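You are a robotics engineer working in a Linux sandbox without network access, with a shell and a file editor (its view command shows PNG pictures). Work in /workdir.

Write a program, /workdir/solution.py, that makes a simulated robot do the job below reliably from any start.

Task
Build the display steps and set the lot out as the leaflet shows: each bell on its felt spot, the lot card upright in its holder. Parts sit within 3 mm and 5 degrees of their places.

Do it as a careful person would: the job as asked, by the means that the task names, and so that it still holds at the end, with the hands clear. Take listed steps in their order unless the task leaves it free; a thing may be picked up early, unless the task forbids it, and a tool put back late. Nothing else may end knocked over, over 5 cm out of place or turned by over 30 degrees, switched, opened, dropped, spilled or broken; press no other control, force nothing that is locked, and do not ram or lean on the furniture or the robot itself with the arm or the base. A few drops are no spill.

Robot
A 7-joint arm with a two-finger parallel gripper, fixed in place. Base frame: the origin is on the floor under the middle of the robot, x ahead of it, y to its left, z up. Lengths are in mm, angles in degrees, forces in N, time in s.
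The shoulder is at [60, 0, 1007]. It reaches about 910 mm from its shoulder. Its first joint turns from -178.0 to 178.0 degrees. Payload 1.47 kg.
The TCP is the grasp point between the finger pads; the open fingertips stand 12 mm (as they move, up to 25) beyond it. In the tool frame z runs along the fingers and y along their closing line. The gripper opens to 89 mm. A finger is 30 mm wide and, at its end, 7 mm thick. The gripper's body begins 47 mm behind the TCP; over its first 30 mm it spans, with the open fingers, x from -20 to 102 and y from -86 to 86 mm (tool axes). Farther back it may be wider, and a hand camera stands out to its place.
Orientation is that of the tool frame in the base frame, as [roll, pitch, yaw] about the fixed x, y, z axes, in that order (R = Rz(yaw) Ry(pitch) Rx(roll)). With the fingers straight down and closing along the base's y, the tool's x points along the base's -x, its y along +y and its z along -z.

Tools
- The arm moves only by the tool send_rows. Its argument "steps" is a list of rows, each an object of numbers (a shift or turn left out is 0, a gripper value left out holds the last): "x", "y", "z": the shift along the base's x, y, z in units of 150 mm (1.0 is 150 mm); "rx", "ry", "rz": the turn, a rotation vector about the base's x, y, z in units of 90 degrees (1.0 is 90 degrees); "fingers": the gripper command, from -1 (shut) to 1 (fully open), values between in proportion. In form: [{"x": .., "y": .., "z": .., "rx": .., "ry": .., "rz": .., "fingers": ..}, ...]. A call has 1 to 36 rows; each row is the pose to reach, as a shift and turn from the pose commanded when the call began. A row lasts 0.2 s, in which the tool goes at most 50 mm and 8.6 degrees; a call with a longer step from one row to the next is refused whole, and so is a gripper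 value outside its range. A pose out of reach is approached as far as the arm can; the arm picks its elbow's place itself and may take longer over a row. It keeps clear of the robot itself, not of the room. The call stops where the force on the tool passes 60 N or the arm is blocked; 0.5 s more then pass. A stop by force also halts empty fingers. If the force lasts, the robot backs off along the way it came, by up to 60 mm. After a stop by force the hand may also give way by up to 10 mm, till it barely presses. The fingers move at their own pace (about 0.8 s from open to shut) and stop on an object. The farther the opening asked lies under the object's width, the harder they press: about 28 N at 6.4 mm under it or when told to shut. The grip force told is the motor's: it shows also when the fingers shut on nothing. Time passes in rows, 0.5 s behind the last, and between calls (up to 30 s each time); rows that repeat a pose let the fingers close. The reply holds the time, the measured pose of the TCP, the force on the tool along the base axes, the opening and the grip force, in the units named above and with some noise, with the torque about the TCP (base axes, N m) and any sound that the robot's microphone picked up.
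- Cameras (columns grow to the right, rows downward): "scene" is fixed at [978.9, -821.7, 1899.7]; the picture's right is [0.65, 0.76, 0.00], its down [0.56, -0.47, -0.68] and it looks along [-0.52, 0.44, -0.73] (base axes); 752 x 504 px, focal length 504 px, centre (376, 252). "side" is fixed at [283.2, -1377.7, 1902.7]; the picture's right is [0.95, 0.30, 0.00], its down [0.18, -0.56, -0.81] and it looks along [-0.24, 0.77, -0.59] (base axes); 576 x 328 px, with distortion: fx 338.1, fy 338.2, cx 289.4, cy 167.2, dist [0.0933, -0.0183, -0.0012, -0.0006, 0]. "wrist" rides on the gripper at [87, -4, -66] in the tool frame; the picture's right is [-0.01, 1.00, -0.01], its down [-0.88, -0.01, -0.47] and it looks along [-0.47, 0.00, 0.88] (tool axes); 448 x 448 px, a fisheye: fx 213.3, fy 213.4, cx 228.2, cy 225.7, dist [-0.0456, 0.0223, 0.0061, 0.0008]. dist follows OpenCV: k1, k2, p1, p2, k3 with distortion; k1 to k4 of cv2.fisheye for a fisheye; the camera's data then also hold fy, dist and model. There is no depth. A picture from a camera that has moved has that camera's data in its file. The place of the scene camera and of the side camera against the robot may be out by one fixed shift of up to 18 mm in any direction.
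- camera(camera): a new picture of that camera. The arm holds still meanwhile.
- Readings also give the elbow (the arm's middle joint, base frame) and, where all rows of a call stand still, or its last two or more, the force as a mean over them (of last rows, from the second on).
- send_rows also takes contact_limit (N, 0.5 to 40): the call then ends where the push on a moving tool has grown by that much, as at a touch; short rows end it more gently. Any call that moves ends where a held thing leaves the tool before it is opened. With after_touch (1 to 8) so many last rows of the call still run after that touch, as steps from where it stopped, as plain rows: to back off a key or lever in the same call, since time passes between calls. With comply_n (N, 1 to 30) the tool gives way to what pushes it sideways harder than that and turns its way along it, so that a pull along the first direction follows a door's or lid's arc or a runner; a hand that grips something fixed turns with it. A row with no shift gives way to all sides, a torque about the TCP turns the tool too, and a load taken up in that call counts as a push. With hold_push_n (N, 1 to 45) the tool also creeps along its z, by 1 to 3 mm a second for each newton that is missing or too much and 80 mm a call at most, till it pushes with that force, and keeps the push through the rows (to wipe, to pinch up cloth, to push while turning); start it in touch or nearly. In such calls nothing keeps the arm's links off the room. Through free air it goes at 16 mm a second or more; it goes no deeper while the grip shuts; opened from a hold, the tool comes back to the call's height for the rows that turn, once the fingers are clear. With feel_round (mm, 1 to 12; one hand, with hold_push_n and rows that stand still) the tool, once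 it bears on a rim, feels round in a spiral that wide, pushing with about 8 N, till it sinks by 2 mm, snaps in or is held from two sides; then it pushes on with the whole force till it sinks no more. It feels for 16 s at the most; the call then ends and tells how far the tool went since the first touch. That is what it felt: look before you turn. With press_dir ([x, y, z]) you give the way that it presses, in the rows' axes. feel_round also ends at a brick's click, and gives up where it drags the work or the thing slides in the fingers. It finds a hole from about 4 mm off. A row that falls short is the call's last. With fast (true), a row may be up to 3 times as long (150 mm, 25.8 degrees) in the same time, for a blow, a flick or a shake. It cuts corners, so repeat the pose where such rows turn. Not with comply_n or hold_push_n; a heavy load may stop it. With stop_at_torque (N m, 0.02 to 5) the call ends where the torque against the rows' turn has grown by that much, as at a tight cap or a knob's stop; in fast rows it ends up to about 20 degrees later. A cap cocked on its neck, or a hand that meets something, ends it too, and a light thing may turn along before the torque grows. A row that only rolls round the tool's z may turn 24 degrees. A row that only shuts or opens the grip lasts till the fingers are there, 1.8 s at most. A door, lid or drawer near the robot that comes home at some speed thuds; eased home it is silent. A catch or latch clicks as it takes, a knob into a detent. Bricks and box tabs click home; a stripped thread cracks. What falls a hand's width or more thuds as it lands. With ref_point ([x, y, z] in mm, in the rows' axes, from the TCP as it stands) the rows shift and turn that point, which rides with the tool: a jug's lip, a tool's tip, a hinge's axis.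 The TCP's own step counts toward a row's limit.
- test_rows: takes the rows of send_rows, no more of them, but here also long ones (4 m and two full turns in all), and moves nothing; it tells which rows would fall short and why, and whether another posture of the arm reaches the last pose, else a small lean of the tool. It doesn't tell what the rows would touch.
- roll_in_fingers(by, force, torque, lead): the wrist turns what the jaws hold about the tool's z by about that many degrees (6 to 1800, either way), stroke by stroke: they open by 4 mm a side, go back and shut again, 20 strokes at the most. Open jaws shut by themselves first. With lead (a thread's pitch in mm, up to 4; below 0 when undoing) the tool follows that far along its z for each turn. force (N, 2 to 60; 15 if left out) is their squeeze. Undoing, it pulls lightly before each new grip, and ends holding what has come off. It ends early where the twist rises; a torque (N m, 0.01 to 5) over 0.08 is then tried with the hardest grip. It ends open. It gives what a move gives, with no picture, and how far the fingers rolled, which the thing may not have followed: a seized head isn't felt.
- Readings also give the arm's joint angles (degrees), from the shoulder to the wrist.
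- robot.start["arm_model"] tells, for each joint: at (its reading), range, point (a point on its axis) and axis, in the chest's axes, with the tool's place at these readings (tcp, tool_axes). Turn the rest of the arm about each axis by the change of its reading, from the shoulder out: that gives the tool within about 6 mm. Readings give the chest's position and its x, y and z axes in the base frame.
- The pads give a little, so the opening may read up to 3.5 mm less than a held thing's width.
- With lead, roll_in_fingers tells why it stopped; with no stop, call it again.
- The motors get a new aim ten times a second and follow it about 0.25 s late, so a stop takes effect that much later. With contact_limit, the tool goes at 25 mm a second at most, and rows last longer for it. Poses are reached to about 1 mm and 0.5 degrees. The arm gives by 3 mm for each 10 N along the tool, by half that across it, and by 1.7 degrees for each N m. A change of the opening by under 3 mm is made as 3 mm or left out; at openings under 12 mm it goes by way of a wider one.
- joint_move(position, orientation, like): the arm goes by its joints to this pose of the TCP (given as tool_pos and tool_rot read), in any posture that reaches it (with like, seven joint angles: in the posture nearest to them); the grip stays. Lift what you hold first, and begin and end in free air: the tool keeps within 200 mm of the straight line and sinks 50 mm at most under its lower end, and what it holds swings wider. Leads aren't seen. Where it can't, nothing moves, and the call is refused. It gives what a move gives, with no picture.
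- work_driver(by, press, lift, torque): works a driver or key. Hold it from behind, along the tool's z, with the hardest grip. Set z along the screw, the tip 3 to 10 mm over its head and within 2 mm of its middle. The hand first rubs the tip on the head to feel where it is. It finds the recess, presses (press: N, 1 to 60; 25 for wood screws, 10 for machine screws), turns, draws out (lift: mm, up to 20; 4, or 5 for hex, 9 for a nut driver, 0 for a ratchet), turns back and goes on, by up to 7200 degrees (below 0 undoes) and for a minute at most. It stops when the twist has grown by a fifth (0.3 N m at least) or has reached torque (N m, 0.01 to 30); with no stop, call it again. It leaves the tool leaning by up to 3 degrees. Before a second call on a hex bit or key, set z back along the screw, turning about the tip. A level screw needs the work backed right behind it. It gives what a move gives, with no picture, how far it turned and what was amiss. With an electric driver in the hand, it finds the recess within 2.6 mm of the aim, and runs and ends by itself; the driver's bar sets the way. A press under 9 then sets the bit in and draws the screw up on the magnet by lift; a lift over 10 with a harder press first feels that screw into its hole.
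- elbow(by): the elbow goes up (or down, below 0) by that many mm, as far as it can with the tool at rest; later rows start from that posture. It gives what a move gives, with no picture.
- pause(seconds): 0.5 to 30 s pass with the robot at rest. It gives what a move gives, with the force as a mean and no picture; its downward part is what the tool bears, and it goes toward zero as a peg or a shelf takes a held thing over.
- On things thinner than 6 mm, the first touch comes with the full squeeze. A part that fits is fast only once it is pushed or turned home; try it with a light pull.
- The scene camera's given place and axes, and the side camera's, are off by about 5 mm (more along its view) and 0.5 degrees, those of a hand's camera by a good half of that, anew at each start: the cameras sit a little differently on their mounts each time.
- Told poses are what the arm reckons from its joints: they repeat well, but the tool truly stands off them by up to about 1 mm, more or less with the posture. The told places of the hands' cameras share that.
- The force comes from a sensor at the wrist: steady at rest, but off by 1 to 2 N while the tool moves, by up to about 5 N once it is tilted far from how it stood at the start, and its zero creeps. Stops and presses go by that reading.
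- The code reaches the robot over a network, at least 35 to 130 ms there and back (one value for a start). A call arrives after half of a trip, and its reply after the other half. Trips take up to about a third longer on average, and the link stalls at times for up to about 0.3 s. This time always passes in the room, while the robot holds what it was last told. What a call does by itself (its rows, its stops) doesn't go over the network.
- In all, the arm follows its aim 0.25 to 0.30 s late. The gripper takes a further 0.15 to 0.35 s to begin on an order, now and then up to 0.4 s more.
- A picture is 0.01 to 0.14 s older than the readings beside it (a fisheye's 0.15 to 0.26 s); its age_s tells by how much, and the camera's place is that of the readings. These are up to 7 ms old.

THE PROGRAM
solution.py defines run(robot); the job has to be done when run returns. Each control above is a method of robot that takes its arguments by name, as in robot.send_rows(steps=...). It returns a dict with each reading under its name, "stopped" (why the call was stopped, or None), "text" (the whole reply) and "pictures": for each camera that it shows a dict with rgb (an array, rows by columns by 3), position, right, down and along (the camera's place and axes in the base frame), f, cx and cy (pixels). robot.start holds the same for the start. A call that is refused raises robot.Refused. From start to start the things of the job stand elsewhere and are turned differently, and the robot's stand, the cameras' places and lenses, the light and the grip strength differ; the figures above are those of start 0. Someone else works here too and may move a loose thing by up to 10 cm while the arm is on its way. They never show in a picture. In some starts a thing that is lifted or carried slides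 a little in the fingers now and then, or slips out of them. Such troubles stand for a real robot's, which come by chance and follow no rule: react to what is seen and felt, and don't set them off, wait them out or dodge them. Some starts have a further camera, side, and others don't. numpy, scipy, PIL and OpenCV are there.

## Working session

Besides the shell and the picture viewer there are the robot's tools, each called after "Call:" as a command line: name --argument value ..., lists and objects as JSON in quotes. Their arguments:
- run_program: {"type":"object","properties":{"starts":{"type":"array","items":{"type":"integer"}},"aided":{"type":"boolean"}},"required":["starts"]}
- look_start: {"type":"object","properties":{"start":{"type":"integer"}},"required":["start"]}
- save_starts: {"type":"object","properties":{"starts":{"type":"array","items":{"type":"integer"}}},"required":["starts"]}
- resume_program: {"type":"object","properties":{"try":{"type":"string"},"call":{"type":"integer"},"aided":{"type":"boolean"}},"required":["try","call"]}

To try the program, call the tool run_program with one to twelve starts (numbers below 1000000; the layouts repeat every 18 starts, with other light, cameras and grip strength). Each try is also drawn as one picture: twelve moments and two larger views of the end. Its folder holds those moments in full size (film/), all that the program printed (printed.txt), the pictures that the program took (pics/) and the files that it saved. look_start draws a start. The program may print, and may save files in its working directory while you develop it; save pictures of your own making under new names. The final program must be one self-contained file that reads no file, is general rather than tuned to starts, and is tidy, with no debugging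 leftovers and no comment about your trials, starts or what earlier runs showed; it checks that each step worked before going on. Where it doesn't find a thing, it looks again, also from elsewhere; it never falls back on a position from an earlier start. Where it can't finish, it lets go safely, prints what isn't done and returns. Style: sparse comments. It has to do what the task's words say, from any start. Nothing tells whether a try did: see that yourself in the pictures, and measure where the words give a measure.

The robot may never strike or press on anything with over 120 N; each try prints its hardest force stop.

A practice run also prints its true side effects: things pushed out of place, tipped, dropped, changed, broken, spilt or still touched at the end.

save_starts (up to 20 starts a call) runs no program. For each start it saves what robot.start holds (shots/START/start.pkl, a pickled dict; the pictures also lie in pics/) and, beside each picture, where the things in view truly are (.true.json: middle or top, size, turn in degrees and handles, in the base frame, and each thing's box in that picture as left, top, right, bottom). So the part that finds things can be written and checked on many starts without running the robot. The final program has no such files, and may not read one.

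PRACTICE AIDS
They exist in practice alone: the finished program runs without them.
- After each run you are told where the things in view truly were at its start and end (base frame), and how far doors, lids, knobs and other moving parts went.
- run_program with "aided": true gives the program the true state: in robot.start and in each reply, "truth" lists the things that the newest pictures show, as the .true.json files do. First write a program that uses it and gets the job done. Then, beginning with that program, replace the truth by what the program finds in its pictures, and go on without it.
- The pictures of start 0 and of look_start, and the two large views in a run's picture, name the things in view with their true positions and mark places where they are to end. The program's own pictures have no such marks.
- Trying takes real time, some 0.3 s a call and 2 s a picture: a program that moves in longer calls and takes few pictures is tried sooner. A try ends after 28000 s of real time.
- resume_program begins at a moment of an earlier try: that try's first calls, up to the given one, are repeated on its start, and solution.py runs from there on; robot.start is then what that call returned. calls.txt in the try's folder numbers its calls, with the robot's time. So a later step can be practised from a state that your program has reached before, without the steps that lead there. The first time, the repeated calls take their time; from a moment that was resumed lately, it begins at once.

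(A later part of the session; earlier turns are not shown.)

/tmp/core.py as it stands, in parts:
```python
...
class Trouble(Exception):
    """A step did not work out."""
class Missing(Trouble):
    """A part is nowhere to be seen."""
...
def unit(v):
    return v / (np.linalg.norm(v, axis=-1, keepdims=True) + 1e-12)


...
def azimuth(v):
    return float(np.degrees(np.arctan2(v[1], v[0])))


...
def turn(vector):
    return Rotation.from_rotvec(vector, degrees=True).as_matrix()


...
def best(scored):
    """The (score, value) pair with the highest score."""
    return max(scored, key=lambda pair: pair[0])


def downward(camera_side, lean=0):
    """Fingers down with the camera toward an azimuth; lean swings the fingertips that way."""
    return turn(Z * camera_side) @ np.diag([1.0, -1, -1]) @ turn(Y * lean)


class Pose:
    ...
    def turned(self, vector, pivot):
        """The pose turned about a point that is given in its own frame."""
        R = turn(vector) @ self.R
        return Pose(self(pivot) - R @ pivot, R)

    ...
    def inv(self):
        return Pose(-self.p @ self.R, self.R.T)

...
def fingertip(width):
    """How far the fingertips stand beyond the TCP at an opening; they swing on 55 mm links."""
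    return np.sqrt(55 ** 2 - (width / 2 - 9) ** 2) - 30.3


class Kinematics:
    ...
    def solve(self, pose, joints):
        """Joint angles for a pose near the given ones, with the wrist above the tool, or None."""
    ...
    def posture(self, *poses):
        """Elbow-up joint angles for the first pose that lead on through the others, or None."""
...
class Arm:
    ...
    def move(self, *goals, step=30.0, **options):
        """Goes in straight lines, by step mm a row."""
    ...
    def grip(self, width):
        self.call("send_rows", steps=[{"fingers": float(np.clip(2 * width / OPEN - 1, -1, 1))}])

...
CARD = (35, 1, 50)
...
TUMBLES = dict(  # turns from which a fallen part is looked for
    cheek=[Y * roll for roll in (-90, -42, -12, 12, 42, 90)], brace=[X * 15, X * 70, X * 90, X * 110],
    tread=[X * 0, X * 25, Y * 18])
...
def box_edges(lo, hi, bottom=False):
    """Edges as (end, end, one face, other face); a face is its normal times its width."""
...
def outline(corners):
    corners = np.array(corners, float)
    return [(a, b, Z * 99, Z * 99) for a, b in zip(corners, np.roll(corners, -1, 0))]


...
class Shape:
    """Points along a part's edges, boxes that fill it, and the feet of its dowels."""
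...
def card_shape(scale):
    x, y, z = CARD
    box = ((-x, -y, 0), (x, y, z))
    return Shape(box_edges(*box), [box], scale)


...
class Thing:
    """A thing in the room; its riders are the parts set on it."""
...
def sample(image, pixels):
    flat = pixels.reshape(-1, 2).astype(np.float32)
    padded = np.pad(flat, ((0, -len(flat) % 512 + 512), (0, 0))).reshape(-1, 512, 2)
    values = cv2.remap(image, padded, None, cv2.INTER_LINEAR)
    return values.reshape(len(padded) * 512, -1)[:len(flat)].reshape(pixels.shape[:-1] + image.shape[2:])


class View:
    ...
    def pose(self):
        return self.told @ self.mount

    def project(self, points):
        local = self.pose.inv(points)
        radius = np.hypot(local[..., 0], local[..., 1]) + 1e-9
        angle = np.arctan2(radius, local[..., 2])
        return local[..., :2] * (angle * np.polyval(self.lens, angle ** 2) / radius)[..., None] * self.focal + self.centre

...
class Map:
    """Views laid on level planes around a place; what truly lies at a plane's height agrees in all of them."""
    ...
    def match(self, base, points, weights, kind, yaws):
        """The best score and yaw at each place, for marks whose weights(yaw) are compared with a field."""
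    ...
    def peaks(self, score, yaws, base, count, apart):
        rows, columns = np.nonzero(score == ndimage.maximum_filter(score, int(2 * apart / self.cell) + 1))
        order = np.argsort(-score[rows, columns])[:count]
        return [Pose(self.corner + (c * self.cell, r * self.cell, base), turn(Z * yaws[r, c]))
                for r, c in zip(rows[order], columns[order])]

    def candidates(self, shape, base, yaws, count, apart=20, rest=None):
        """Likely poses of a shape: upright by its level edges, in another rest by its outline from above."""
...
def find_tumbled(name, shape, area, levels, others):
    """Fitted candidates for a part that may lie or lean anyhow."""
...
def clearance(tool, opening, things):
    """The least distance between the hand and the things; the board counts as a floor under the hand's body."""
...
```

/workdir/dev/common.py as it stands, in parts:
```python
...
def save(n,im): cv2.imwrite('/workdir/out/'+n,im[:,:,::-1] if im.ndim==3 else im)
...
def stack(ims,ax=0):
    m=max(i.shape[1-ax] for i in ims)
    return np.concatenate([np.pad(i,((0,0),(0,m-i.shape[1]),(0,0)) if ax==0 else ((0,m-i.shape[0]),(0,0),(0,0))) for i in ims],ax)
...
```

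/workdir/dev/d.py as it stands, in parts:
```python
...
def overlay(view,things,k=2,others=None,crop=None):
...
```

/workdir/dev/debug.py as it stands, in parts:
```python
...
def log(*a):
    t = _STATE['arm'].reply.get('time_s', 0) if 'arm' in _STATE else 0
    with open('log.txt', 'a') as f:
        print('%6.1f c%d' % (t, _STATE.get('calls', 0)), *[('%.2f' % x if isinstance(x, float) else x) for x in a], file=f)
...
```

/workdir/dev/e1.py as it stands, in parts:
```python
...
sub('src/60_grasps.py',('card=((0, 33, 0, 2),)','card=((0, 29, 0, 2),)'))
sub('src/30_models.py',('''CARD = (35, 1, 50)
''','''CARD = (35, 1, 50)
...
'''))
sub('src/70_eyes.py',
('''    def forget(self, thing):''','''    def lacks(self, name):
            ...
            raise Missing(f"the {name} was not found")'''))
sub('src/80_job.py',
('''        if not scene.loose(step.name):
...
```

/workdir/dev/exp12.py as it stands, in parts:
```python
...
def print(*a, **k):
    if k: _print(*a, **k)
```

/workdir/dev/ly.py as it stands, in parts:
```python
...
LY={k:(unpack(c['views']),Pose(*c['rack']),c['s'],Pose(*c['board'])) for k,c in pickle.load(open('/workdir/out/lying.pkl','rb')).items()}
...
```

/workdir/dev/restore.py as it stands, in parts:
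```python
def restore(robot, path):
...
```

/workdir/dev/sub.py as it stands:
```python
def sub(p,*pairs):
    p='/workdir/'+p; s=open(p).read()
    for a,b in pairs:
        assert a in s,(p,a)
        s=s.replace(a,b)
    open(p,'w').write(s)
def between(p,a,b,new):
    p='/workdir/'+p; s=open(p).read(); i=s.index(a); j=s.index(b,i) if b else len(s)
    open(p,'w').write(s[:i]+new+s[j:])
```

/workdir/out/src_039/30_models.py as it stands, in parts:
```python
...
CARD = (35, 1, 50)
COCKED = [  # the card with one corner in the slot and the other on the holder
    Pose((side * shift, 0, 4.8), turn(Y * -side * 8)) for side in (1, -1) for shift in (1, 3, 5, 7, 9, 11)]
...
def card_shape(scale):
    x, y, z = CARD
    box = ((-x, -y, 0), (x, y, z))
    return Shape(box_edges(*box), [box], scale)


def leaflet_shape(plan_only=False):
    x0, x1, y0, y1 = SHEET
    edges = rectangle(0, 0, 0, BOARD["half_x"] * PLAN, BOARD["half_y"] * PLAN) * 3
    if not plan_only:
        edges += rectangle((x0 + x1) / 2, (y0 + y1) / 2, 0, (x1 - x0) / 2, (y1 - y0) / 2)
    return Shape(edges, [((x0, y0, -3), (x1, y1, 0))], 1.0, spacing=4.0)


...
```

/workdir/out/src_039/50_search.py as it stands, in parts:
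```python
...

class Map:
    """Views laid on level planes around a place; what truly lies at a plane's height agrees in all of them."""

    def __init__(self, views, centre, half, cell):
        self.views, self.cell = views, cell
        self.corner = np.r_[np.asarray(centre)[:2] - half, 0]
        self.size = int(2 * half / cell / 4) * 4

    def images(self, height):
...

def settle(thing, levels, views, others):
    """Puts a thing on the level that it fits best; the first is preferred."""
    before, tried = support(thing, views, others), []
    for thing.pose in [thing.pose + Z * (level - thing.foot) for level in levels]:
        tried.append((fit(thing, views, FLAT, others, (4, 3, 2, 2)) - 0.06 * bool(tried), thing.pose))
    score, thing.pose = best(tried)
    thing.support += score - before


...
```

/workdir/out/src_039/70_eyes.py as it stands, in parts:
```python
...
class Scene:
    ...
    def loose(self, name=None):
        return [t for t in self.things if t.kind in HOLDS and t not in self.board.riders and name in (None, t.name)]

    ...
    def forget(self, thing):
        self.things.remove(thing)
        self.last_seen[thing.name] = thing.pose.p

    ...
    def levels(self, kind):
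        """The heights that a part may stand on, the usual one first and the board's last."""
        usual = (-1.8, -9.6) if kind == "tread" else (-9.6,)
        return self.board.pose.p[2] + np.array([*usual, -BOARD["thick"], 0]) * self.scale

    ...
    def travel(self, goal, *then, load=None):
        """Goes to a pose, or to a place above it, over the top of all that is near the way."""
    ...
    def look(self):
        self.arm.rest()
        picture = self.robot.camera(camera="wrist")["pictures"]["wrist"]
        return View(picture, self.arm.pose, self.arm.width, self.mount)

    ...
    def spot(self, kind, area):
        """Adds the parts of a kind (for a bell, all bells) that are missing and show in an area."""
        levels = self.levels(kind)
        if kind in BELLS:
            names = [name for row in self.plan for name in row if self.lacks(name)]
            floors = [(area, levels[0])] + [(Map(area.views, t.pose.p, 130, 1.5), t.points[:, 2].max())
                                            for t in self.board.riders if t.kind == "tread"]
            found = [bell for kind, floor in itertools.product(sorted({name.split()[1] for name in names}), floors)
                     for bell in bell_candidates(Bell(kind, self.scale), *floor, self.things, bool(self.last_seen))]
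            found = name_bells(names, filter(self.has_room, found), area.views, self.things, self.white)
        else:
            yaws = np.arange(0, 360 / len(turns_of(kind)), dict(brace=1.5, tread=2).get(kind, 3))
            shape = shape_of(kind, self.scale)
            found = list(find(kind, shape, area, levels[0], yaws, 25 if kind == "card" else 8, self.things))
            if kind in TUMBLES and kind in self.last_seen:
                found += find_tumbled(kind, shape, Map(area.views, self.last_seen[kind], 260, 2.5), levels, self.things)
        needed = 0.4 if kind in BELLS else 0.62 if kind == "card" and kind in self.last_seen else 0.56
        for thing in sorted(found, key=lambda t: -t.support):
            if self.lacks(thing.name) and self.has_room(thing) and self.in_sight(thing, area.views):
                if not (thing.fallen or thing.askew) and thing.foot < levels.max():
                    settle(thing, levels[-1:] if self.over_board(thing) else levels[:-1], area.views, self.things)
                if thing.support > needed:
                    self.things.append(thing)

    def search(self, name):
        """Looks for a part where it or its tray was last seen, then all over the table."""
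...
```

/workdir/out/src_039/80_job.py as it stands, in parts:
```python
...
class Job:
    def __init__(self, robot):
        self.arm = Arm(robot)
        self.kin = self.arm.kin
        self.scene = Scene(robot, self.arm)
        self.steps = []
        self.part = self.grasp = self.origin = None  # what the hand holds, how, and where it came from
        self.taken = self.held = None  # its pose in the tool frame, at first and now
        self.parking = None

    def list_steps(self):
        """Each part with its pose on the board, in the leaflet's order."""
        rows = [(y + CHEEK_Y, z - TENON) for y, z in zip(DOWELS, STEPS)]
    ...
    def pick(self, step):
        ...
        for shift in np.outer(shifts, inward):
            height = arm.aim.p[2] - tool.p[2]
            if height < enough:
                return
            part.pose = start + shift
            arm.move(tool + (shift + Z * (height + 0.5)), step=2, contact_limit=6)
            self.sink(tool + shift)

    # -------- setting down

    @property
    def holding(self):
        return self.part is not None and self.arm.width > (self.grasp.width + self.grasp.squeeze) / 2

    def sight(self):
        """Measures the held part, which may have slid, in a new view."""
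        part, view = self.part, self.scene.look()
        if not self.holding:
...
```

View /workdir/out/a.png

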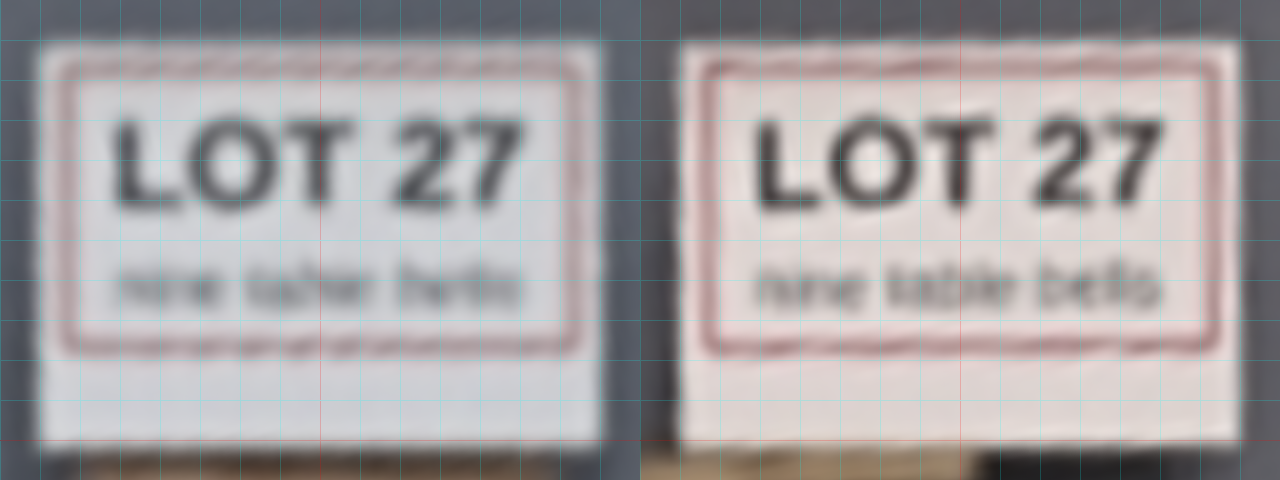

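Call:
run_program --starts '[107,114]'

```text
start 107: the program ran to its end; ended at 407 s after 287 calls; force stops 0; side effects: none; picture: runs/041_start107/film.png
truly, at the start (base frame, mm): display board middle [483.0, 278.0, 747.0], turned 158.0 degrees; stepped cheek middle [736.0, 116.0, 796.0], turned -135.0 degrees; stepped cheek middle [768.0, 148.0, 796.0], turned -135.0 degrees; slotted brace middle [360.0, 634.0, 763.0], turned 128.0 degrees; display tread middle [205.0, 520.0, 752.0], turned 128.0 degrees; display tread middle [260.0, 562.0, 752.0], turned 128.0 degrees; display tread middle [315.0, 605.0, 752.0], turned 128.0 degrees; brass knob bell middle [767.0, 33.0, 761.0], turned 109.0 degrees; nickel knob bell middle [641.0, 77.0, 761.0], turned -58.0 degrees; copper knob bell middle [641.0, -9.0, 761.0], turned 134.0 degrees; blue enamel bell middle [602.0, 29.0, 770.0], turned -71.0 degrees; red enamel bell middle [578.0, 91.0, 770.0], turned 151.0 degrees; green enamel bell middle [680.0, -49.0, 770.0], turned 39.0 degrees; tall nickel bell middle [703.0, 39.0, 780.0], turned -46.0 degrees; tall copper bell middle [608.0, 136.0, 780.0], turned -174.0 degrees; tall brass bell middle [694.0, 104.0, 780.0], turned 104.0 degrees
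truly, at the end (base frame, mm): display board middle [483.0, 278.0, 747.0], turned 158.0 degrees; stepped cheek middle [549.0, 229.0, 795.0], turned 158.0 degrees; stepped cheek middle [402.0, 290.0, 795.0], turned 157.0 degrees; slotted brace middle [449.0, 197.0, 816.0], turned -22.0 degrees; display tread middle [495.0, 308.0, 780.0], turned -22.0 degrees; display tread middle [475.0, 259.0, 812.0], turned -23.0 degrees; display tread middle [456.0, 210.0, 845.0], turned -23.0 degrees; brass knob bell middle [767.0, 33.0, 761.0], turned 109.0 degrees; nickel knob bell middle [641.0, 77.0, 761.0], turned -58.0 degrees; copper knob bell middle [641.0, -9.0, 761.0], turned 134.0 degrees; blue enamel bell middle [602.0, 29.0, 770.0], turned -71.0 degrees; red enamel bell middle [578.0, 91.0, 770.0], turned 151.0 degrees; green enamel bell middle [680.0, -49.0, 770.0], turned 39.0 degrees; tall nickel bell middle [703.0, 39.0, 780.0], turned -46.0 degrees; tall copper bell middle [608.0, 136.0, 780.0], turned -174.0 degrees; tall brass bell middle [694.0, 104.0, 780.0], turned 104.0 degrees
tion.py", line 1686, in run
    job.run()
    ~~~~~~~^^
  File "solution.py", line 1669, in run
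    self.carry_out(step)
    ~~~~~~~~~~~~~~^^^^^^
  File "solution.py", line 1786, in carry
    self.scene.search('card'); self.scene.look(); raise SystemError('the test ends here')
                                                  ^^^^^^^^^^^^^^^^^^^^^^^^^^^^^^^^^^^^^^^
SystemError: the test ends here

start 114: the program ran to its end; ended at 409 s after 288 calls; force stops 0; side effects: none; picture: runs/041_start114/film.png
truly, at the start (base frame, mm): display board middle [373.0, 304.0, 745.0], turned 11.0 degrees; stepped cheek middle [672.0, 220.0, 794.0], turned -121.0 degrees; stepped cheek middle [695.0, 259.0, 794.0], turned -121.0 degrees; slotted brace middle [179.0, 654.0, 761.0], turned 147.0 degrees; display tread middle [70.0, 497.0, 750.0], turned 142.0 degrees; display tread middle [108.0, 555.0, 750.0], turned 147.0 degrees; display tread middle [141.0, 608.0, 750.0], turned 147.0 degrees; brass knob bell middle [517.0, 126.0, 759.0], turned -140.0 degrees; nickel knob bell middle [660.0, 39.0, 759.0], turned 3.0 degrees; copper knob bell middle [681.0, 95.0, 759.0], turned -119.0 degrees; blue enamel bell middle [560.0, 104.0, 768.0], turned 63.0 degrees; red enamel bell middle [587.0, 171.0, 768.0], turned -92.0 degrees; green enamel bell middle [729.0, 148.0, 768.0], turned -94.0 degrees; tall nickel bell middle [614.0, 68.0, 778.0], turned 68.0 degrees; tall copper bell middle [637.0, 186.0, 778.0], turned -153.0 degrees; tall brass bell middle [558.0, 236.0, 778.0], turned -128.0 degrees
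truly, at the end (base frame, mm): display board middle [373.0, 304.0, 745.0], turned 11.0 degrees; stepped cheek middle [292.0, 310.0, 792.0], turned 10.0 degrees; stepped cheek middle [447.0, 338.0, 792.0], turned 10.0 degrees; slotted brace middle [357.0, 390.0, 814.0], turned 11.0 degrees; display tread middle [379.0, 272.0, 778.0], turned 10.0 degrees; display tread middle [369.0, 324.0, 810.0], turned 11.0 degrees; display tread middle [359.0, 375.0, 842.0], turned 11.0 degrees; brass knob bell middle [517.0, 126.0, 759.0], turned -140.0 degrees; nickel knob bell middle [660.0, 39.0, 759.0], turned 3.0 degrees; copper knob bell middle [681.0, 95.0, 759.0], turned -119.0 degrees; blue enamel bell middle [560.0, 104.0, 768.0], turned 63.0 degrees; red enamel bell middle [587.0, 171.0, 768.0], turned -92.0 degrees; green enamel bell middle [729.0, 148.0, 768.0], turned -94.0 degrees; tall nickel bell middle [614.0, 68.0, 778.0], turned 68.0 degrees; tall copper bell middle [637.0, 186.0, 778.0], turned -153.0 degrees; tall brass bell middle [558.0, 236.0, 778.0], turned -128.0 degrees
tion.py", line 1686, in run
    job.run()
    ~~~~~~~^^
  File "solution.py", line 1669, in run
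    self.carry_out(step)
    ~~~~~~~~~~~~~~^^^^^^
  File "solution.py", line 1786, in carry
    self.scene.search('card'); self.scene.look(); raise SystemError('the test ends here')
                                                  ^^^^^^^^^^^^^^^^^^^^^^^^^^^^^^^^^^^^^^^
SystemError: the test ends here
```

```bash
cd /workdir/dev; cat > c47.py <<'E'
from ly import *
from multiprocessing import Pool
def lying_shape(scale):
    x,y,z=CARD; box=((-x,-y,0),(x,y,z))
    frame=[(a,b,Y*-99,Y*-99) for a,b,_,_ in outline([(-31.4,-y,11.8),(31.4,-y,11.8),(31.4,-y,46.6),(-31.4,-y,46.6)])]
    return Shape(box_edges(*box,True)+frame,[box],scale)
def print_match(card,views):
    x,z=np.meshgrid(np.arange(-32,33,1.5),np.arange(2,49,1.))
    ink=(np.abs(np.maximum(np.abs(x)-31.4,np.abs(z-29.2)-17.4))<1.2)+(np.abs(x)<26)*((np.abs(z-34.5)<6)+0.7*(np.abs(z-19.5)<2.5))
    points=card.pose(np.stack([x,0*x-CARD[1],z],-1)*card.shape.scale)
    return np.mean([-np.corrcoef(ink.ravel(),sample(v.smooth,v.project(points))[...,1].ravel())[0,1] for v in views])
def one(st):
    V,rack,s,b=LY[st]; x,y,z=CARD
    V=V[:3]; TUMBLES['card']=[X*-112,X*-90,X*-68]
    lv=b.p[2]+np.array([-9.6,-16,0])*s; t0=time.time()
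    F=sorted(find_tumbled('card',lying_shape(s),Map(V[:3],rack.p,260,2.5),lv,[]),key=lambda t:-print_match(t,V))
    print(st,[(round(float(t.support),2),round(float(print_match(t,V)),2),rack.inv(t.points.mean(0)).round().tolist(),round(t.pose.tilt)) for t in F],time.time()-t0)
    c=F[0]
    print('   corners',rack.inv(c.pose(np.array([(-x,0,0),(x,0,0),(x,0,z),(-x,0,z)])*s)).round(1).tolist(),round(c.pose.tilt))
    return np.vstack([overlay(v,[c],4,crop=(280,280)) for v in V])
save('a.png',np.hstack(Pool(2).map(one,LY)))
E
python3 c47.py
```

```text
63 [(0.69, 0.18, [-11.0, -41.0, 1.0], 123), (0.69, 0.18, [-11.0, -41.0, 1.0], 123)] 7.950463771820068
   corners [[21.5, -20.3, 14.3], [-43.1, -20.8, 14.7], [-42.9, -59.4, -10.6], [21.7, -58.8, -11.1]] 123
114 [(0.7, 0.2, [5.0, -35.0, 4.0], 128)] 8.548089027404785
   corners [[38.3, -15.7, 19.0], [-27.2, -15.6, 19.6], [-27.5, -52.3, -9.4], [38.0, -52.4, -10.0]] 128
107 [(0.68, 0.67, [-2.0, 25.0, 9.0], 109), (0.68, 0.66, [-2.0, 25.0, 9.0], 109), (0.68, 0.66, [-2.0, 25.0, 9.0], 109), (0.68, 0.66, [-2.0, 25.0, 9.0], 109), (0.68, 0.66, [-2.0, 25.0, 9.0], 109), (0.64, 0.2, [-2.0, 23.0, 9.0], 72)] 8.26508116722107
   corners [[-33.9, 0.4, 16.6], [32.0, 2.7, 16.3], [30.3, 47.4, 1.2], [-35.6, 45.0, 1.5]] 109
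58 [(0.71, 0.63, [26.0, -26.0, 13.0], 97), (0.71, 0.63, [26.0, -26.0, 13.0], 97), (0.71, 0.63, [26.0, -26.0, 13.0], 97), (0.71, 0.63, [26.0, -26.0, 13.0], 97), (0.71, 0.63, [26.0, -26.0, 13.0], 97), (0.71, 0.62, [26.0, -26.0, 13.0], 97)] 8.141398191452026
   corners [[45.7, 10.2, 17.4], [-15.1, -17.0, 13.4], [4.5, -60.0, 7.5], [65.3, -32.8, 11.5]] 97
104 [(0.72, 0.66, [28.0, 30.0, 9.0], 108), (0.72, 0.66, [28.0, 30.0, 9.0], 108), (0.72, 0.66, [28.0, 30.0, 9.0], 108), (0.72, 0.66, [28.0, 30.0, 9.0], 108), (0.72, 0.66, [28.0, 30.0, 9.0], 108)] 8.14082670211792
   corners [[-7.6, 8.6, 16.6], [60.5, 3.3, 15.7], [63.8, 49.5, 0.7], [-4.2, 54.8, 1.6]] 108
```

View /workdir/out/a.png

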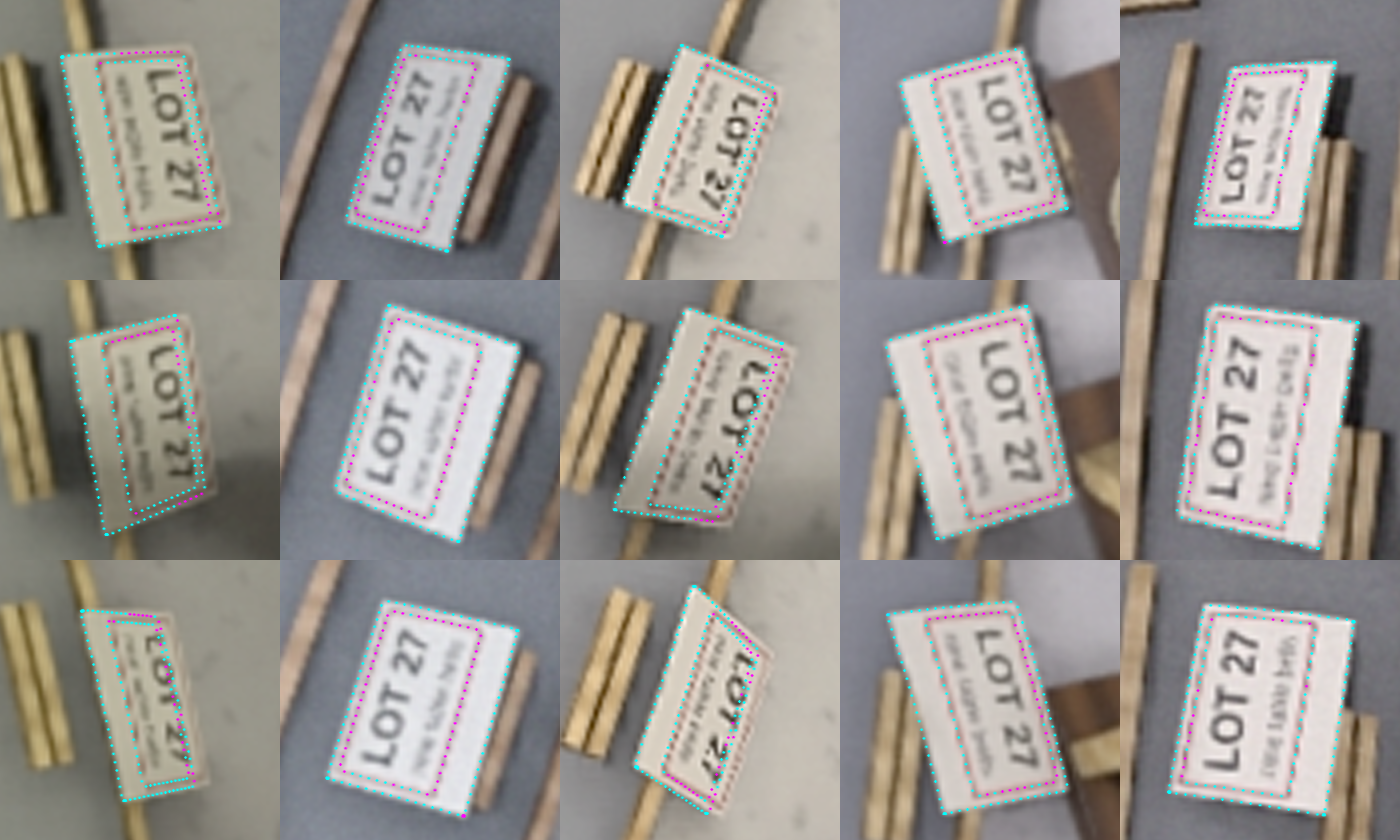

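```bash
cd /workdir/dev; cat > c47.py <<'E'
from ly import *
from multiprocessing import Pool
from scipy.optimize import least_squares
def card_print(scale):
    x, z = np.meshgrid(np.arange(-33, 34.0), np.arange(2, 49.0))
    frame = np.abs(np.maximum(np.abs(x) - 31.4, np.abs(z - 29.2) - 17.4)) < 1
    lines = (np.abs(x) < 26) * ((np.abs(z - 34.5) < 6) + 0.7 * (np.abs(z - 19.5) < 3))
    return np.c_[x.ravel(), np.full(x.size, -CARD[1]), z.ravel()] * scale, ndimage.gaussian_filter(frame + lines, 1).ravel()

def find_lying_card(area, base, scale):
    points, ink = card_print(scale)
    pale, middle = unit(ink.mean() - ink), points.mean(0)

    def misfit(pose):
        shades = np.array([sample(view.smooth[..., 1], view.project(pose(points))) for view in area.views])
        return unit(shades - shades.mean(1, keepdims=True)) - pale

    for tilt in (70, 110):
        rest = Pose(R=turn(X * -tilt)) @ Pose(-middle)
        scores = area.match(base, rest(points), lambda yaw: pale[:, None], shade_field, range(0, 360, 6))
        for pose in area.peaks(*scores, base, N, 15):
            def moved(step): return pose @ Pose(step[:3], turn(step[3:])) @ rest
            found = least_squares(lambda step: misfit(moved(step-1)).ravel(), np.ones(6), diff_step=0.3, max_nfev=30)
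            yield Thing("card", card_shape(scale), moved(found.x-1), 1 - found.cost / len(area.views))
N=12
def one(st):
    V,rack,s,b=LY[st]; x,y,z=CARD
    V=V[:3]; t0=time.time()
    F=list(find_lying_card(Map(V,rack.p,150,1.5),b.p[2]-3,s))
    print(st,[round(float(t.support),2) for t in F],time.time()-t0)
    c=max(F,key=lambda t:t.support)
    print('   corners',rack.inv(c.pose(np.array([(-x,0,0),(x,0,0),(x,0,z),(-x,0,z)])*s)).round(1).tolist(),round(c.pose.tilt))
    return np.vstack([overlay(v,[c],4,crop=(280,280)) for v in V])
if __name__=='__main__': save('a.png',np.hstack(Pool(2).map(one,LY)))
E
python3 c47.py
```

```text
(no output)
```

```bash
cd /workdir/dev; python3 -u c47.py; echo rc $?
```

```text
63 [0.51, 0.46, 0.65, 0.6, 0.49, 0.47, 0.45, 0.51, 0.49, 0.48, 0.41, 0.51, 0.52, 0.53, 0.26, 0.47, 0.64, 0.53, 0.4, 0.35, 0.5, 0.5, 0.5, 0.5] 6.047078609466553
   corners [[150.5, -31.1, 6.5], [149.5, 33.5, 7.6], [103.4, 32.7, 10.4], [104.5, -31.9, 9.2]] 87
107 [0.52, 0.48, 0.49, 0.64, 0.49, 0.6, 0.56, 0.49, 0.53, 0.47, 0.54, 0.41, 0.55, 0.53, 0.49, 0.5, 0.49, 0.56, 0.63, 0.59, 0.47, 0.5, 0.5, 0.46] 6.601569652557373
   corners [[153.1, -33.1, 4.4], [152.9, 32.9, 4.9], [106.2, 32.7, 11.3], [106.4, -33.3, 10.8]] 82
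114 [0.66, 0.3, 0.49, 0.45, 0.64, 0.48, 0.54, 0.47, 0.56, 0.61, 0.57, 0.42, 0.66, 0.49, 0.38, 0.49, 0.47, 0.62, 0.57, 0.47, 0.54, 0.55, 0.55, 0.55] 6.661727666854858
   corners [[-28.9, -42.6, 5.7], [36.5, -41.5, 6.9], [35.6, 4.1, 17.1], [-29.8, 3.0, 15.9]] 77
58 [0.46, 0.52, 0.47, 0.51, 0.61, 0.55, 0.37, 0.58, 0.44, 0.33, 0.61, 0.34, 0.51, 0.45, 0.47, 0.52, 0.6, 0.42, 0.52, 0.37, 0.49, 0.34, 0.53, 0.3] 6.608219146728516
   corners [[64.6, -56.7, -20.6], [131.1, -53.2, -17.5], [127.7, -17.6, 14.0], [61.2, -21.2, 11.0]] 49
104 [0.51, 0.49, 0.62, 0.51, 0.51, 0.49, 0.49, 0.53, 0.37, 0.52, 0.49, 0.51, 0.53, 0.47, 0.51, 0.51, 0.61, 0.49, 0.49, 0.48, 0.52, 0.38, 0.53, 0.54] 3.728299617767334
   corners [[158.1, -32.9, -2.2], [155.9, 35.2, 2.2], [109.4, 32.7, 16.4], [111.6, -35.3, 12.0]] 73
rc 0
```

```bash
cd /workdir/dev; python3 - <<'E'
from sub import *
between('dev/c47.py','    for tilt in (70','def one','''    x, y, z = CARD
    frame = [(a, b, Y * -99, Y * -99) for a, b, _, _ in outline([(-31.4,-y,11.8),(31.4,-y,11.8),(31.4,-y,46.6),(-31.4,-y,46.6)])]
    shape = Shape(frame+OUT*box_edges((-x,-y,0),(x,y,z),True), [], scale)
    for tilt in (70, 90, 110):
        rest = Pose(R=turn(X * -tilt)) @ Pose(-middle)
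        for pose in area.candidates(shape, base, range(0, 360, 4), 4, 12, rest):
            def moved(step): return pose.turned(step[3:], middle) + step[:3]
            found = least_squares(lambda step: misfit(moved(step)).ravel(), np.zeros(6), jac=lambda q: np.stack([(misfit(moved(q+d))-misfit(moved(q-d))).ravel() for d in np.eye(6)/2],1), max_nfev=30)
            yield Thing("card", card_shape(scale), moved(found.x), 1 - found.cost / len(area.views))
import sys
OUT=int(sys.argv[1])
''')
sub('dev/c47.py',('rack.p,150,1.5','rack.p,260,1.5'))
E
python3 -u c47.py 0; python3 -u c47.py 1
```

```text
multiprocessing.pool.RemoteTraceback: 
"""
Traceback (most recent call last):
  File "/workdir/dev/c47.py", line 32, in one
    F=list(find_lying_card(Map(V,rack.p,260,1.5),b.p[2]-3,s))
  File "/workdir/dev/c47.py", line 23, in find_lying_card
    for pose in area.candidates(shape, base, range(0, 360, 4), 4, 12, rest):
                ~~~~~~~~~~~~~~~^^^^^^^^^^^^^^^^^^^^^^^^^^^^^^^^^^^^^^^^^^^^
  File "/tmp/core.py", line 745, in candidates
    keep = ~shape.hides(eye, points) & (np.abs(tangents @ rest.R[2]) < 0.9)
            ~~~~~~~~~~~^^^^^^^^^^^^^
  File "/tmp/core.py", line 358, in hides
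    return blocked(eye, points, self.boxes + [[0.3], [-0.3]])
  File "/tmp/core.py", line 410, in blocked
    cuts = (boxes[None] - eye) / (points - eye + 1e-9)[:, None, None]
            ~~~~~~~~~~~~^~~~~
ValueError: operands could not be broadcast together with shapes (1,2,0) (3,) 
"""

The above exception was the direct cause of the following exception:

Traceback (most recent call last):
  File "/workdir/dev/c47.py", line 37, in <module>
    if __name__=='__main__': save('a.png',np.hstack(Pool(2).map(one,LY)))
                                                    ~~~~~~~~~~~^^^^^^^^
ValueError: operands could not be broadcast together with shapes (1,2,0) (3,) 
multiprocessing.pool.RemoteTraceback: 
"""
Traceback (most recent call last):
  File "/workdir/dev/c47.py", line 32, in one
    F=list(find_lying_card(Map(V,rack.p,260,1.5),b.p[2]-3,s))
  File "/workdir/dev/c47.py", line 23, in find_lying_card
    for pose in area.candidates(shape, base, range(0, 360, 4), 4, 12, rest):
                ~~~~~~~~~~~~~~~^^^^^^^^^^^^^^^^^^^^^^^^^^^^^^^^^^^^^^^^^^^^
  File "/tmp/core.py", line 745, in candidates
    keep = ~shape.hides(eye, points) & (np.abs(tangents @ rest.R[2]) < 0.9)
            ~~~~~~~~~~~^^^^^^^^^^^^^
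  File "/tmp/core.py", line 358, in hides
    return blocked(eye, points, self.boxes + [[0.3], [-0.3]])
  File "/tmp/core.py", line 410, in blocked
    cuts = (boxes[None] - eye) / (points - eye + 1e-9)[:, None, None]
            ~~~~~~~~~~~~^~~~~
ValueError: operands could not be broadcast together with shapes (1,2,0) (3,) 
"""

The above exception was the direct cause of the following exception:

Traceback (most recent call last):
  File "/workdir/dev/c47.py", line 37, in <module>
    if __name__=='__main__': save('a.png',np.hstack(Pool(2).map(one,LY)))
                                                    ~~~~~~~~~~~^^^^^^^^
ValueError: operands could not be broadcast together with shapes (1,2,0) (3,) 
```

```bash
cd /workdir/dev; sed -i 's/True), \[\], scale)/True), [((-x,-y,0),(x,y,z))], scale)/' c47.py; python3 -u c47.py 0 2>&1 | tail -10; python3 -u c47.py 1 2>&1 | tail -10
```

```text
63 [0.32, 0.48, 0.24, 0.26, 0.21, 0.36, 0.24, 0.51, 0.25, 0.19, 0.45, 0.36] 16.412808656692505
   corners [[-7.2, -177.1, 36.2], [-8.5, -129.9, -7.8], [-52.0, -119.9, 4.2], [-50.6, -167.2, 48.2]] 75
107 [-0.24, 0.39, 0.28, 0.52, 0.76, 0.2, 0.28, 0.28, 0.76, 0.32, 0.28, 0.27] 17.119401931762695
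   corners [[-33.9, 0.2, 15.9], [32.0, 3.2, 15.6], [30.0, 47.6, 0.1], [-36.0, 44.7, 0.4]] 109
114 [0.45, 0.54, -0.04, 0.38, 0.24, 0.66, 0.26, 0.38, 0.27, 0.66, 0.27, 0.28] 16.200156211853027
   corners [[-28.8, -42.6, 5.1], [36.6, -41.9, 7.2], [35.8, 3.9, 16.7], [-29.6, 3.2, 14.5]] 78
58 [0.44, 0.72, 0.25, 0.27, 0.29, 0.72, 0.46, 0.37, 0.29, -0.17, 0.32, 0.46] 18.905562162399292
   corners [[46.2, 9.5, 17.4], [-14.5, -17.8, 13.6], [5.2, -60.4, 5.3], [65.9, -33.1, 9.1]] 100
104 [-0.2, -0.09, 0.44, 0.26, 0.27, 0.74, 0.54, 0.39, 0.74, 0.28, 0.56, 0.45] 13.824958562850952
   corners [[-7.4, 8.2, 14.7], [60.7, 4.1, 15.0], [63.6, 50.3, -0.1], [-4.5, 54.5, -0.4]] 108
63 [0.32, 0.25, 0.2, 0.47, 0.29, 0.46, 0.46, 0.46, 0.59, -0.0, 0.25, 0.43] 23.56813907623291
   corners [[21.8, -20.5, 13.3], [-42.8, -21.3, 13.6], [-42.4, -63.5, -4.9], [22.2, -62.8, -5.2]] 114
107 [0.39, 0.76, 0.39, 0.4, 0.44, 0.76, 0.45, 0.32, 0.76, 0.13, 0.08, 0.51] 23.81691002845764
   corners [[-33.9, 0.2, 16.0], [32.1, 3.2, 15.5], [29.9, 47.7, -0.0], [-36.0, 44.7, 0.5]] 109
58 [0.44, 0.15, 0.46, 0.44, 0.44, 0.72, 0.46, 0.44, 0.27, 0.72, 0.32, 0.03] 22.751702547073364
   corners [[46.2, 9.5, 17.6], [-14.5, -17.8, 13.5], [5.2, -60.4, 5.2], [65.9, -33.0, 9.3]] 100
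114 [0.45, 0.44, 0.44, 0.44, 0.44, 0.44, 0.45, 0.44, 0.03, 0.69, 0.06, 0.28] 23.37898898124695
   corners [[38.3, -16.0, 17.5], [-27.2, -16.3, 17.5], [-27.0, -57.2, -5.1], [38.4, -56.9, -5.1]] 119
104 [0.44, -0.21, 0.44, 0.43, 0.44, 0.74, 0.44, 0.43, 0.74, -0.02, 0.06, 0.08] 20.21976113319397
   corners [[-7.5, 8.2, 14.7], [60.6, 4.1, 15.1], [63.5, 50.3, -0.0], [-4.6, 54.4, -0.4]] 108
```

```bash
cd /workdir/dev; cat > c47.py <<'E'
from ly import *
from multiprocessing import Pool
def redness(image):
    return np.log(image + 25) @ np.float32([1, -2, 1])

def red_field(image):
    red = redness(image)
    return np.tanh(15 * (red - cv2.GaussianBlur(red, (0, 0), 2)))[..., None]

def find_lying_card(area, height, scale):
    x, z = np.mgrid[-33:34, 2:49]
    points = (np.c_[x.ravel(), 0 * x.ravel(), z.ravel()] - Y * CARD[1]) * scale
    border = np.abs(np.maximum(np.abs(x) - 31.4, np.abs(z - 29.2) - 17.4)) < 1
    words = (np.abs(x) < 26) * ((np.abs(z - 34.5) < 6) + 0.7 * (np.abs(z - 19.5) < 3))
    model = np.array([ndimage.gaussian_filter(ink, 1).ravel() for ink in (1.0 * border, -words - border)])
    middle = points.mean(0)

    def pattern(shades):
        return unit(shades - shades.mean(-1, keepdims=True))

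    def misfit(pose, step):
        spots = (pose.turned(step[3:], middle) + step[:3])(points)
        images = [sample(view.smooth, view.project(spots)) for view in area.views]
        return (pattern(np.array([(redness(image), image[:, 1]) for image in images])) - pattern(model)).ravel()

    for tilt in (68, 90, 112):
        rest = Pose(R=turn(X * -tilt)) @ Pose(-middle)
        marks = rest(points[border.ravel()])
        scores = area.match(height, marks, lambda yaw: np.ones((len(marks), 1)), red_field, range(0, 360, 4))
        for pose in area.peaks(*scores, height, 2, 15):
            pose = pose @ rest
            for _ in range(12):
                error = misfit(pose, np.zeros(6))
                slopes = np.array([misfit(pose, step) - misfit(pose, -step) for step in np.eye(6) / 2])
                step = np.linalg.solve(slopes @ slopes.T + 1e-3 * np.eye(6), -2 * slopes @ error)
                pose = pose.turned(step[3:], middle) + step[:3]
            yield Thing("card", card_shape(scale), pose, 1 - error @ error / 4 / len(area.views))
def one(st):
    V,rack,s,b=LY[st]; x,y,z=CARD
    V=V[:3]; t0=time.time()
    F=list(find_lying_card(Map(V,rack.p,200,1.5),b.p[2]-3,s))
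    c=max(F,key=lambda t:t.support)
    print(st,[round(float(t.support),2) for t in F],time.time()-t0,'\n   corners',rack.inv(c.pose(np.array([(-x,0,0),(x,0,0),(x,0,z),(-x,0,z)])*s)).round(1).tolist(),round(c.pose.tilt))
    return np.vstack([overlay(v,[c],4,crop=(280,280)) for v in V])
if __name__=='__main__': save('a.png',np.hstack(list(map(one,LY))))
E
python3 -u c47.py 2>&1 | tail
```

```text
63 [0.27, 0.31, 0.35, 0.15, 0.69, 0.21] 6.332463264465332 
   corners [[21.7, -21.4, 13.8], [-42.9, -22.1, 14.5], [-42.7, -63.6, -5.6], [21.9, -62.9, -6.3]] 116
107 [0.06, 0.2, 0.39, -0.02, 0.39, 0.81] 6.021052360534668 
   corners [[-33.8, 0.8, 17.2], [32.2, 3.5, 16.3], [30.2, 47.4, -0.8], [-35.8, 44.7, 0.1]] 111
114 [0.4, 0.18, 0.32, 0.19, 0.74, 0.25] 6.106075286865234 
   corners [[38.3, -15.5, 16.2], [-27.2, -15.6, 17.4], [-27.5, -57.2, -3.9], [38.0, -57.1, -5.0]] 117
58 [0.16, 0.13, 0.74, 0.13, 0.74, 0.03] 6.124619960784912 
   corners [[46.5, 8.6, 17.3], [-14.3, -18.8, 14.2], [5.4, -61.3, 5.3], [66.1, -33.9, 8.4]] 101
104 [0.21, 0.17, 0.21, 0.19, 0.8, 0.35] 6.346302032470703 
   corners [[-7.4, 8.3, 15.2], [60.7, 3.8, 14.4], [63.6, 50.0, -0.6], [-4.4, 54.6, 0.2]] 108
```

```bash
cd /workdir/dev; python3 - <<'E'
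from sub import *
sub('src/30_models.py',('COCKED = [','PRINT = dict(border=(31.4, 29.2, 17.4), title=(26, 34.5, 6), line=(26, 19.5, 3))  # half width, middle, half height\nPROPS = (13.5, 16)  # how far its rack stands over the tray, and the tray\'s rim over the table\nCOCKED = ['))
sub('src/50_search.py',('class Map:','''def redness(image):
    return np.log(image + 25) @ np.float32([1, -2, 1])


def red_field(image):
    red = redness(image)
    return np.tanh(15 * (red - cv2.GaussianBlur(red, (0, 0), 2)))[..., None]


class Map:'''),('def settle(','''def find_lying_card(area, height, scale):
    """Candidates for the card lying face up, fitted by its print: its edges do not show on a pale table."""
    x, y, z = np.meshgrid(np.arange(-33, 34), -CARD[1], np.arange(2, 49))
    points = np.stack([x, y, z], -1).reshape(-1, 3) * scale
    border, title, line = (np.maximum(np.abs(x) - a, np.abs(z - b) - c) for a, b, c in PRINT.values())
    red = 1.0 * (np.abs(border) < 1)
    inks = np.array([ndimage.gaussian_filter(ink, 1).ravel() for ink in (red, -red - (title < 0) - 0.7 * (line < 0))])
    inks, middle = unit(inks - inks.mean(1, keepdims=True)), points.mean(0)

    def misfit(pose, step):
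        spots = (pose.turned(step[3:], middle) + step[:3])(points)
        images = [sample(view.smooth, view.project(spots)) for view in area.views]
        shades = np.array([(redness(image), image[:, 1]) for image in images])
        return (unit(shades - shades.mean(2, keepdims=True)) - inks).ravel()

    for tilt in (68, 90, 112):
        rest = Pose(R=turn(X * -tilt)) @ Pose(-middle)
        scores = area.match(height, rest(points), lambda yaw: inks[0, :, None], red_field, range(0, 360, 4))
        for pose in [peak @ rest for peak in area.peaks(*scores, height, 3, 15)]:
            for _ in range(12):
                error = misfit(pose, np.zeros(6))
                slopes = np.array([misfit(pose, step) - misfit(pose, -step) for step in np.eye(6) / 2])
                step = np.linalg.solve(slopes @ slopes.T + 1e-3 * np.eye(6), -2 * slopes @ error)
                pose = pose.turned(step[3:], middle) + step[:3]
            yield Thing("card", card_shape(scale), pose, 1.1 - error @ error / 4 / len(area.views))


def settle('''))
between('dev/c47.py','def redness','def one','')
sub('src/70_eyes.py',('''        needed = 0.4''','''            if kind == "card" and kind in self.last_seen:
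                found += find_lying_card(Map(area.views, self.last_seen[kind], 160, 1.5), levels[0] + 6, self.scale)
        needed = 0.4'''))
sub('src/80_job.py',('''        self.parking = None

''','''        self.parking = None
        self.inverted = False  # the card stands on its top edge

'''),('''    # -------- setting down
''','''    # -------- a fallen card

    def stand_up(self, card):
        """Wipes the low edge of a propped card toward its prop with one fingertip, till it stands against that."""
        arm, scene = self.arm, self.scene
        scene.forget(card)
        tool, way, opening = self.plan_wipe(card)
        scene.travel(tool + Z * 60, tool)
        arm.grip(opening)
        arm.move(tool + Z * 60, tool + Z * 30, step=10)
        arm.move(tool + (Z * -6 - arm.lag), step=1.5, contact_limit=4)
        log('touched', arm.pose.p - tool.p, opening, way, tool.tilt)
        if abs(arm.pose.p[2] - tool.p[2]) > 4:
            raise Trouble("the finger did not land on the card")
        scene.look()
        arm.move(arm.aim + way, step=1, hold_push_n=4)
        arm.aim = arm.pose
        log('wiped', arm.pose.p - tool.p - way, arm.force)
        scene.look()
        back = arm.aim + (Z * 2 - unit(way) * 5)
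        arm.move(back, step=1)
        scene.look()
        arm.move(back + Z * 70, step=10)
        scene.look()
        self.inverted = card.pose.tilt > 90

    def plan_wipe(self, card):
        """The tool's pose, way and opening; the other finger passes over the card's rack."""
        scene, options = self.scene, []
        uphill = card.pose.R[:, 2] * np.sign(card.pose.R[2, 2])
        ahead = unit(uphill * [1, 1, 0])
        near_rack = np.clip(card.pose.inv(self.origin.p)[0], -18, 18)
        spot = card.pose((near_rack, -CARD[1], CARD[2] * scene.scale * (card.pose.tilt > 90))) + uphill * 4
        floors = scene.levels("card")[:2]
        level = np.abs(floors - card.foot).argmin()
        if uphill[2] > 0.22 and abs(card.slope) < 5:
            way = ahead * (PROPS[level] * scene.scale * (uphill @ ahead) / uphill[2] + 2)
            for opening, side in itertools.product((55, 70, 85), (1, -1)):
                roll = np.degrees((floors[0] + PROPS[0] + 2 - spot[2]) / opening)
                R = turn(np.cross(ahead, Z) * roll) @ downward(azimuth(ahead) + side * 90)
                tool = Pose(spot - R @ (0, -side * opening / 2, fingertip(opening)), R)
                room = min(clearance(pose, opening, scene.things) for pose in (tool, tool + way))
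                if room > 2 and self.kin.posture(tool + Z * 70, tool, tool + way) is not None:
                    options.append((min(room, 15), (tool, way, opening)))
        if not options:
            raise Missing("the fallen card cannot be stood up")
        return best(options)[1]

    # -------- setting down
'''))
E
python3 -u c47.py 2>&1 | tail; ls ../runs/041_start107/v*.pkl | tail -1;  ls ../runs/041_start114/v*.pkl | tail -1; tail -2 ../runs/041_start107/calls.txt; tail -2 ../runs/041_start114/calls.txt
cat > exp17.py <<'E'


def lay_card(job, side, overlap=9, dx=0):
    """Test only: takes the card from its rack and lets it fall onto the rack (side 1, inward) or the rim (side -1)."""
    sc, arm = job.scene, job.arm
    job.pick(job.steps[-1]); rack = job.origin
    inward = rack.R[:, 1] * np.sign((sc.trays['treads'] - rack.p) @ rack.R[:, 1]); out = inward * side
    p = rack.p + rack.R[:, 0] * dx + out * ((8 if side > 0 else 30) - overlap) + Z * (15 if side > 0 else 11.5)
    tool = Pose(p, turn(np.cross(Z, out) * (35 if side > 0 else 10)) @ rack.R) @ job.held.inv
    arm.move(tool + Z * 40, tool + Z * 10, step=10); arm.move(tool, step=2, contact_limit=4)
    arm.grip(12); arm.move(tool + tool.R[:, 2] * -35, step=6); arm.move(arm.aim + Z * 60)
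    job.part.pose = rack; sc.forget(job.part); job.part = None
    return rack
def run(robot):
    _STATE.clear()
    try:
        import glob
        st = min((107, 114), key=lambda s: np.linalg.norm(pickle.load(open(sorted(glob.glob(f'/workdir/runs/041_start{s}/v*.pkl'))[-1], 'rb'))['tool'][0] - robot.start['tool_pos']))
        job = restore(robot, sorted(glob.glob(f'/workdir/runs/041_start{st}/v*.pkl'))[-1]); sc = job.scene
        rack = lay_card(job, SIDE)
        sc.search('card'); card = sc.loose('card')[0]
        log('lying', rack.inv(card.pose.p), rack.inv(card.pose(Z * 50 * sc.scale)), card.pose.tilt)
        job.stand_up(card)
        sc.search('card'); card = sc.loose('card')[0]
        log('now', rack.inv(card.pose.p), card.pose.tilt)
    except Exception: log(traceback.format_exc()); print(traceback.format_exc()[-400:])
SIDE = 1
E
cd ..; ./build.sh "dev/restore.py dev/exp17.py"
```

```text
63 [0.41, 0.37, 0.18, 0.41, 0.42, 0.18, 0.79, 0.31, 0.18] 7.986467361450195 
   corners [[21.7, -21.4, 13.8], [-42.9, -22.1, 14.5], [-42.7, -63.6, -5.6], [21.9, -62.9, -6.3]] 116
107 [0.16, 0.29, 0.41, 0.49, 0.08, 0.91, 0.49, 0.08, 0.91] 7.860952138900757 
   corners [[-33.8, 0.7, 17.4], [32.1, 3.2, 16.2], [30.2, 47.1, -0.9], [-35.8, 44.6, 0.3]] 111
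114 [0.5, 0.28, 0.42, 0.42, 0.25, 0.28, 0.84, 0.35, 0.07] 7.673011302947998 
   corners [[38.3, -15.5, 16.2], [-27.2, -15.6, 17.4], [-27.5, -57.2, -3.9], [38.0, -57.1, -5.0]] 117
58 [0.26, 0.29, 0.27, 0.84, 0.44, 0.27, 0.84, 0.27, 0.44] 7.207453727722168 
   corners [[46.5, 8.6, 17.3], [-14.3, -18.8, 14.2], [5.4, -61.3, 5.3], [66.1, -33.9, 8.4]] 101
104 [0.31, 0.32, 0.12, 0.9, 0.41, 0.15, 0.9, 0.45, 0.17] 7.481385946273804 
   corners [[-7.2, 8.3, 15.0], [60.9, 4.2, 15.0], [63.7, 50.5, -0.2], [-4.4, 54.5, -0.2]] 108
../runs/041_start107/v061.pkl
../runs/041_start114/v061.pkl
286 407.1 s pause
287 407.2 s camera
287 409.3 s pause
288 409.4 s camera
```

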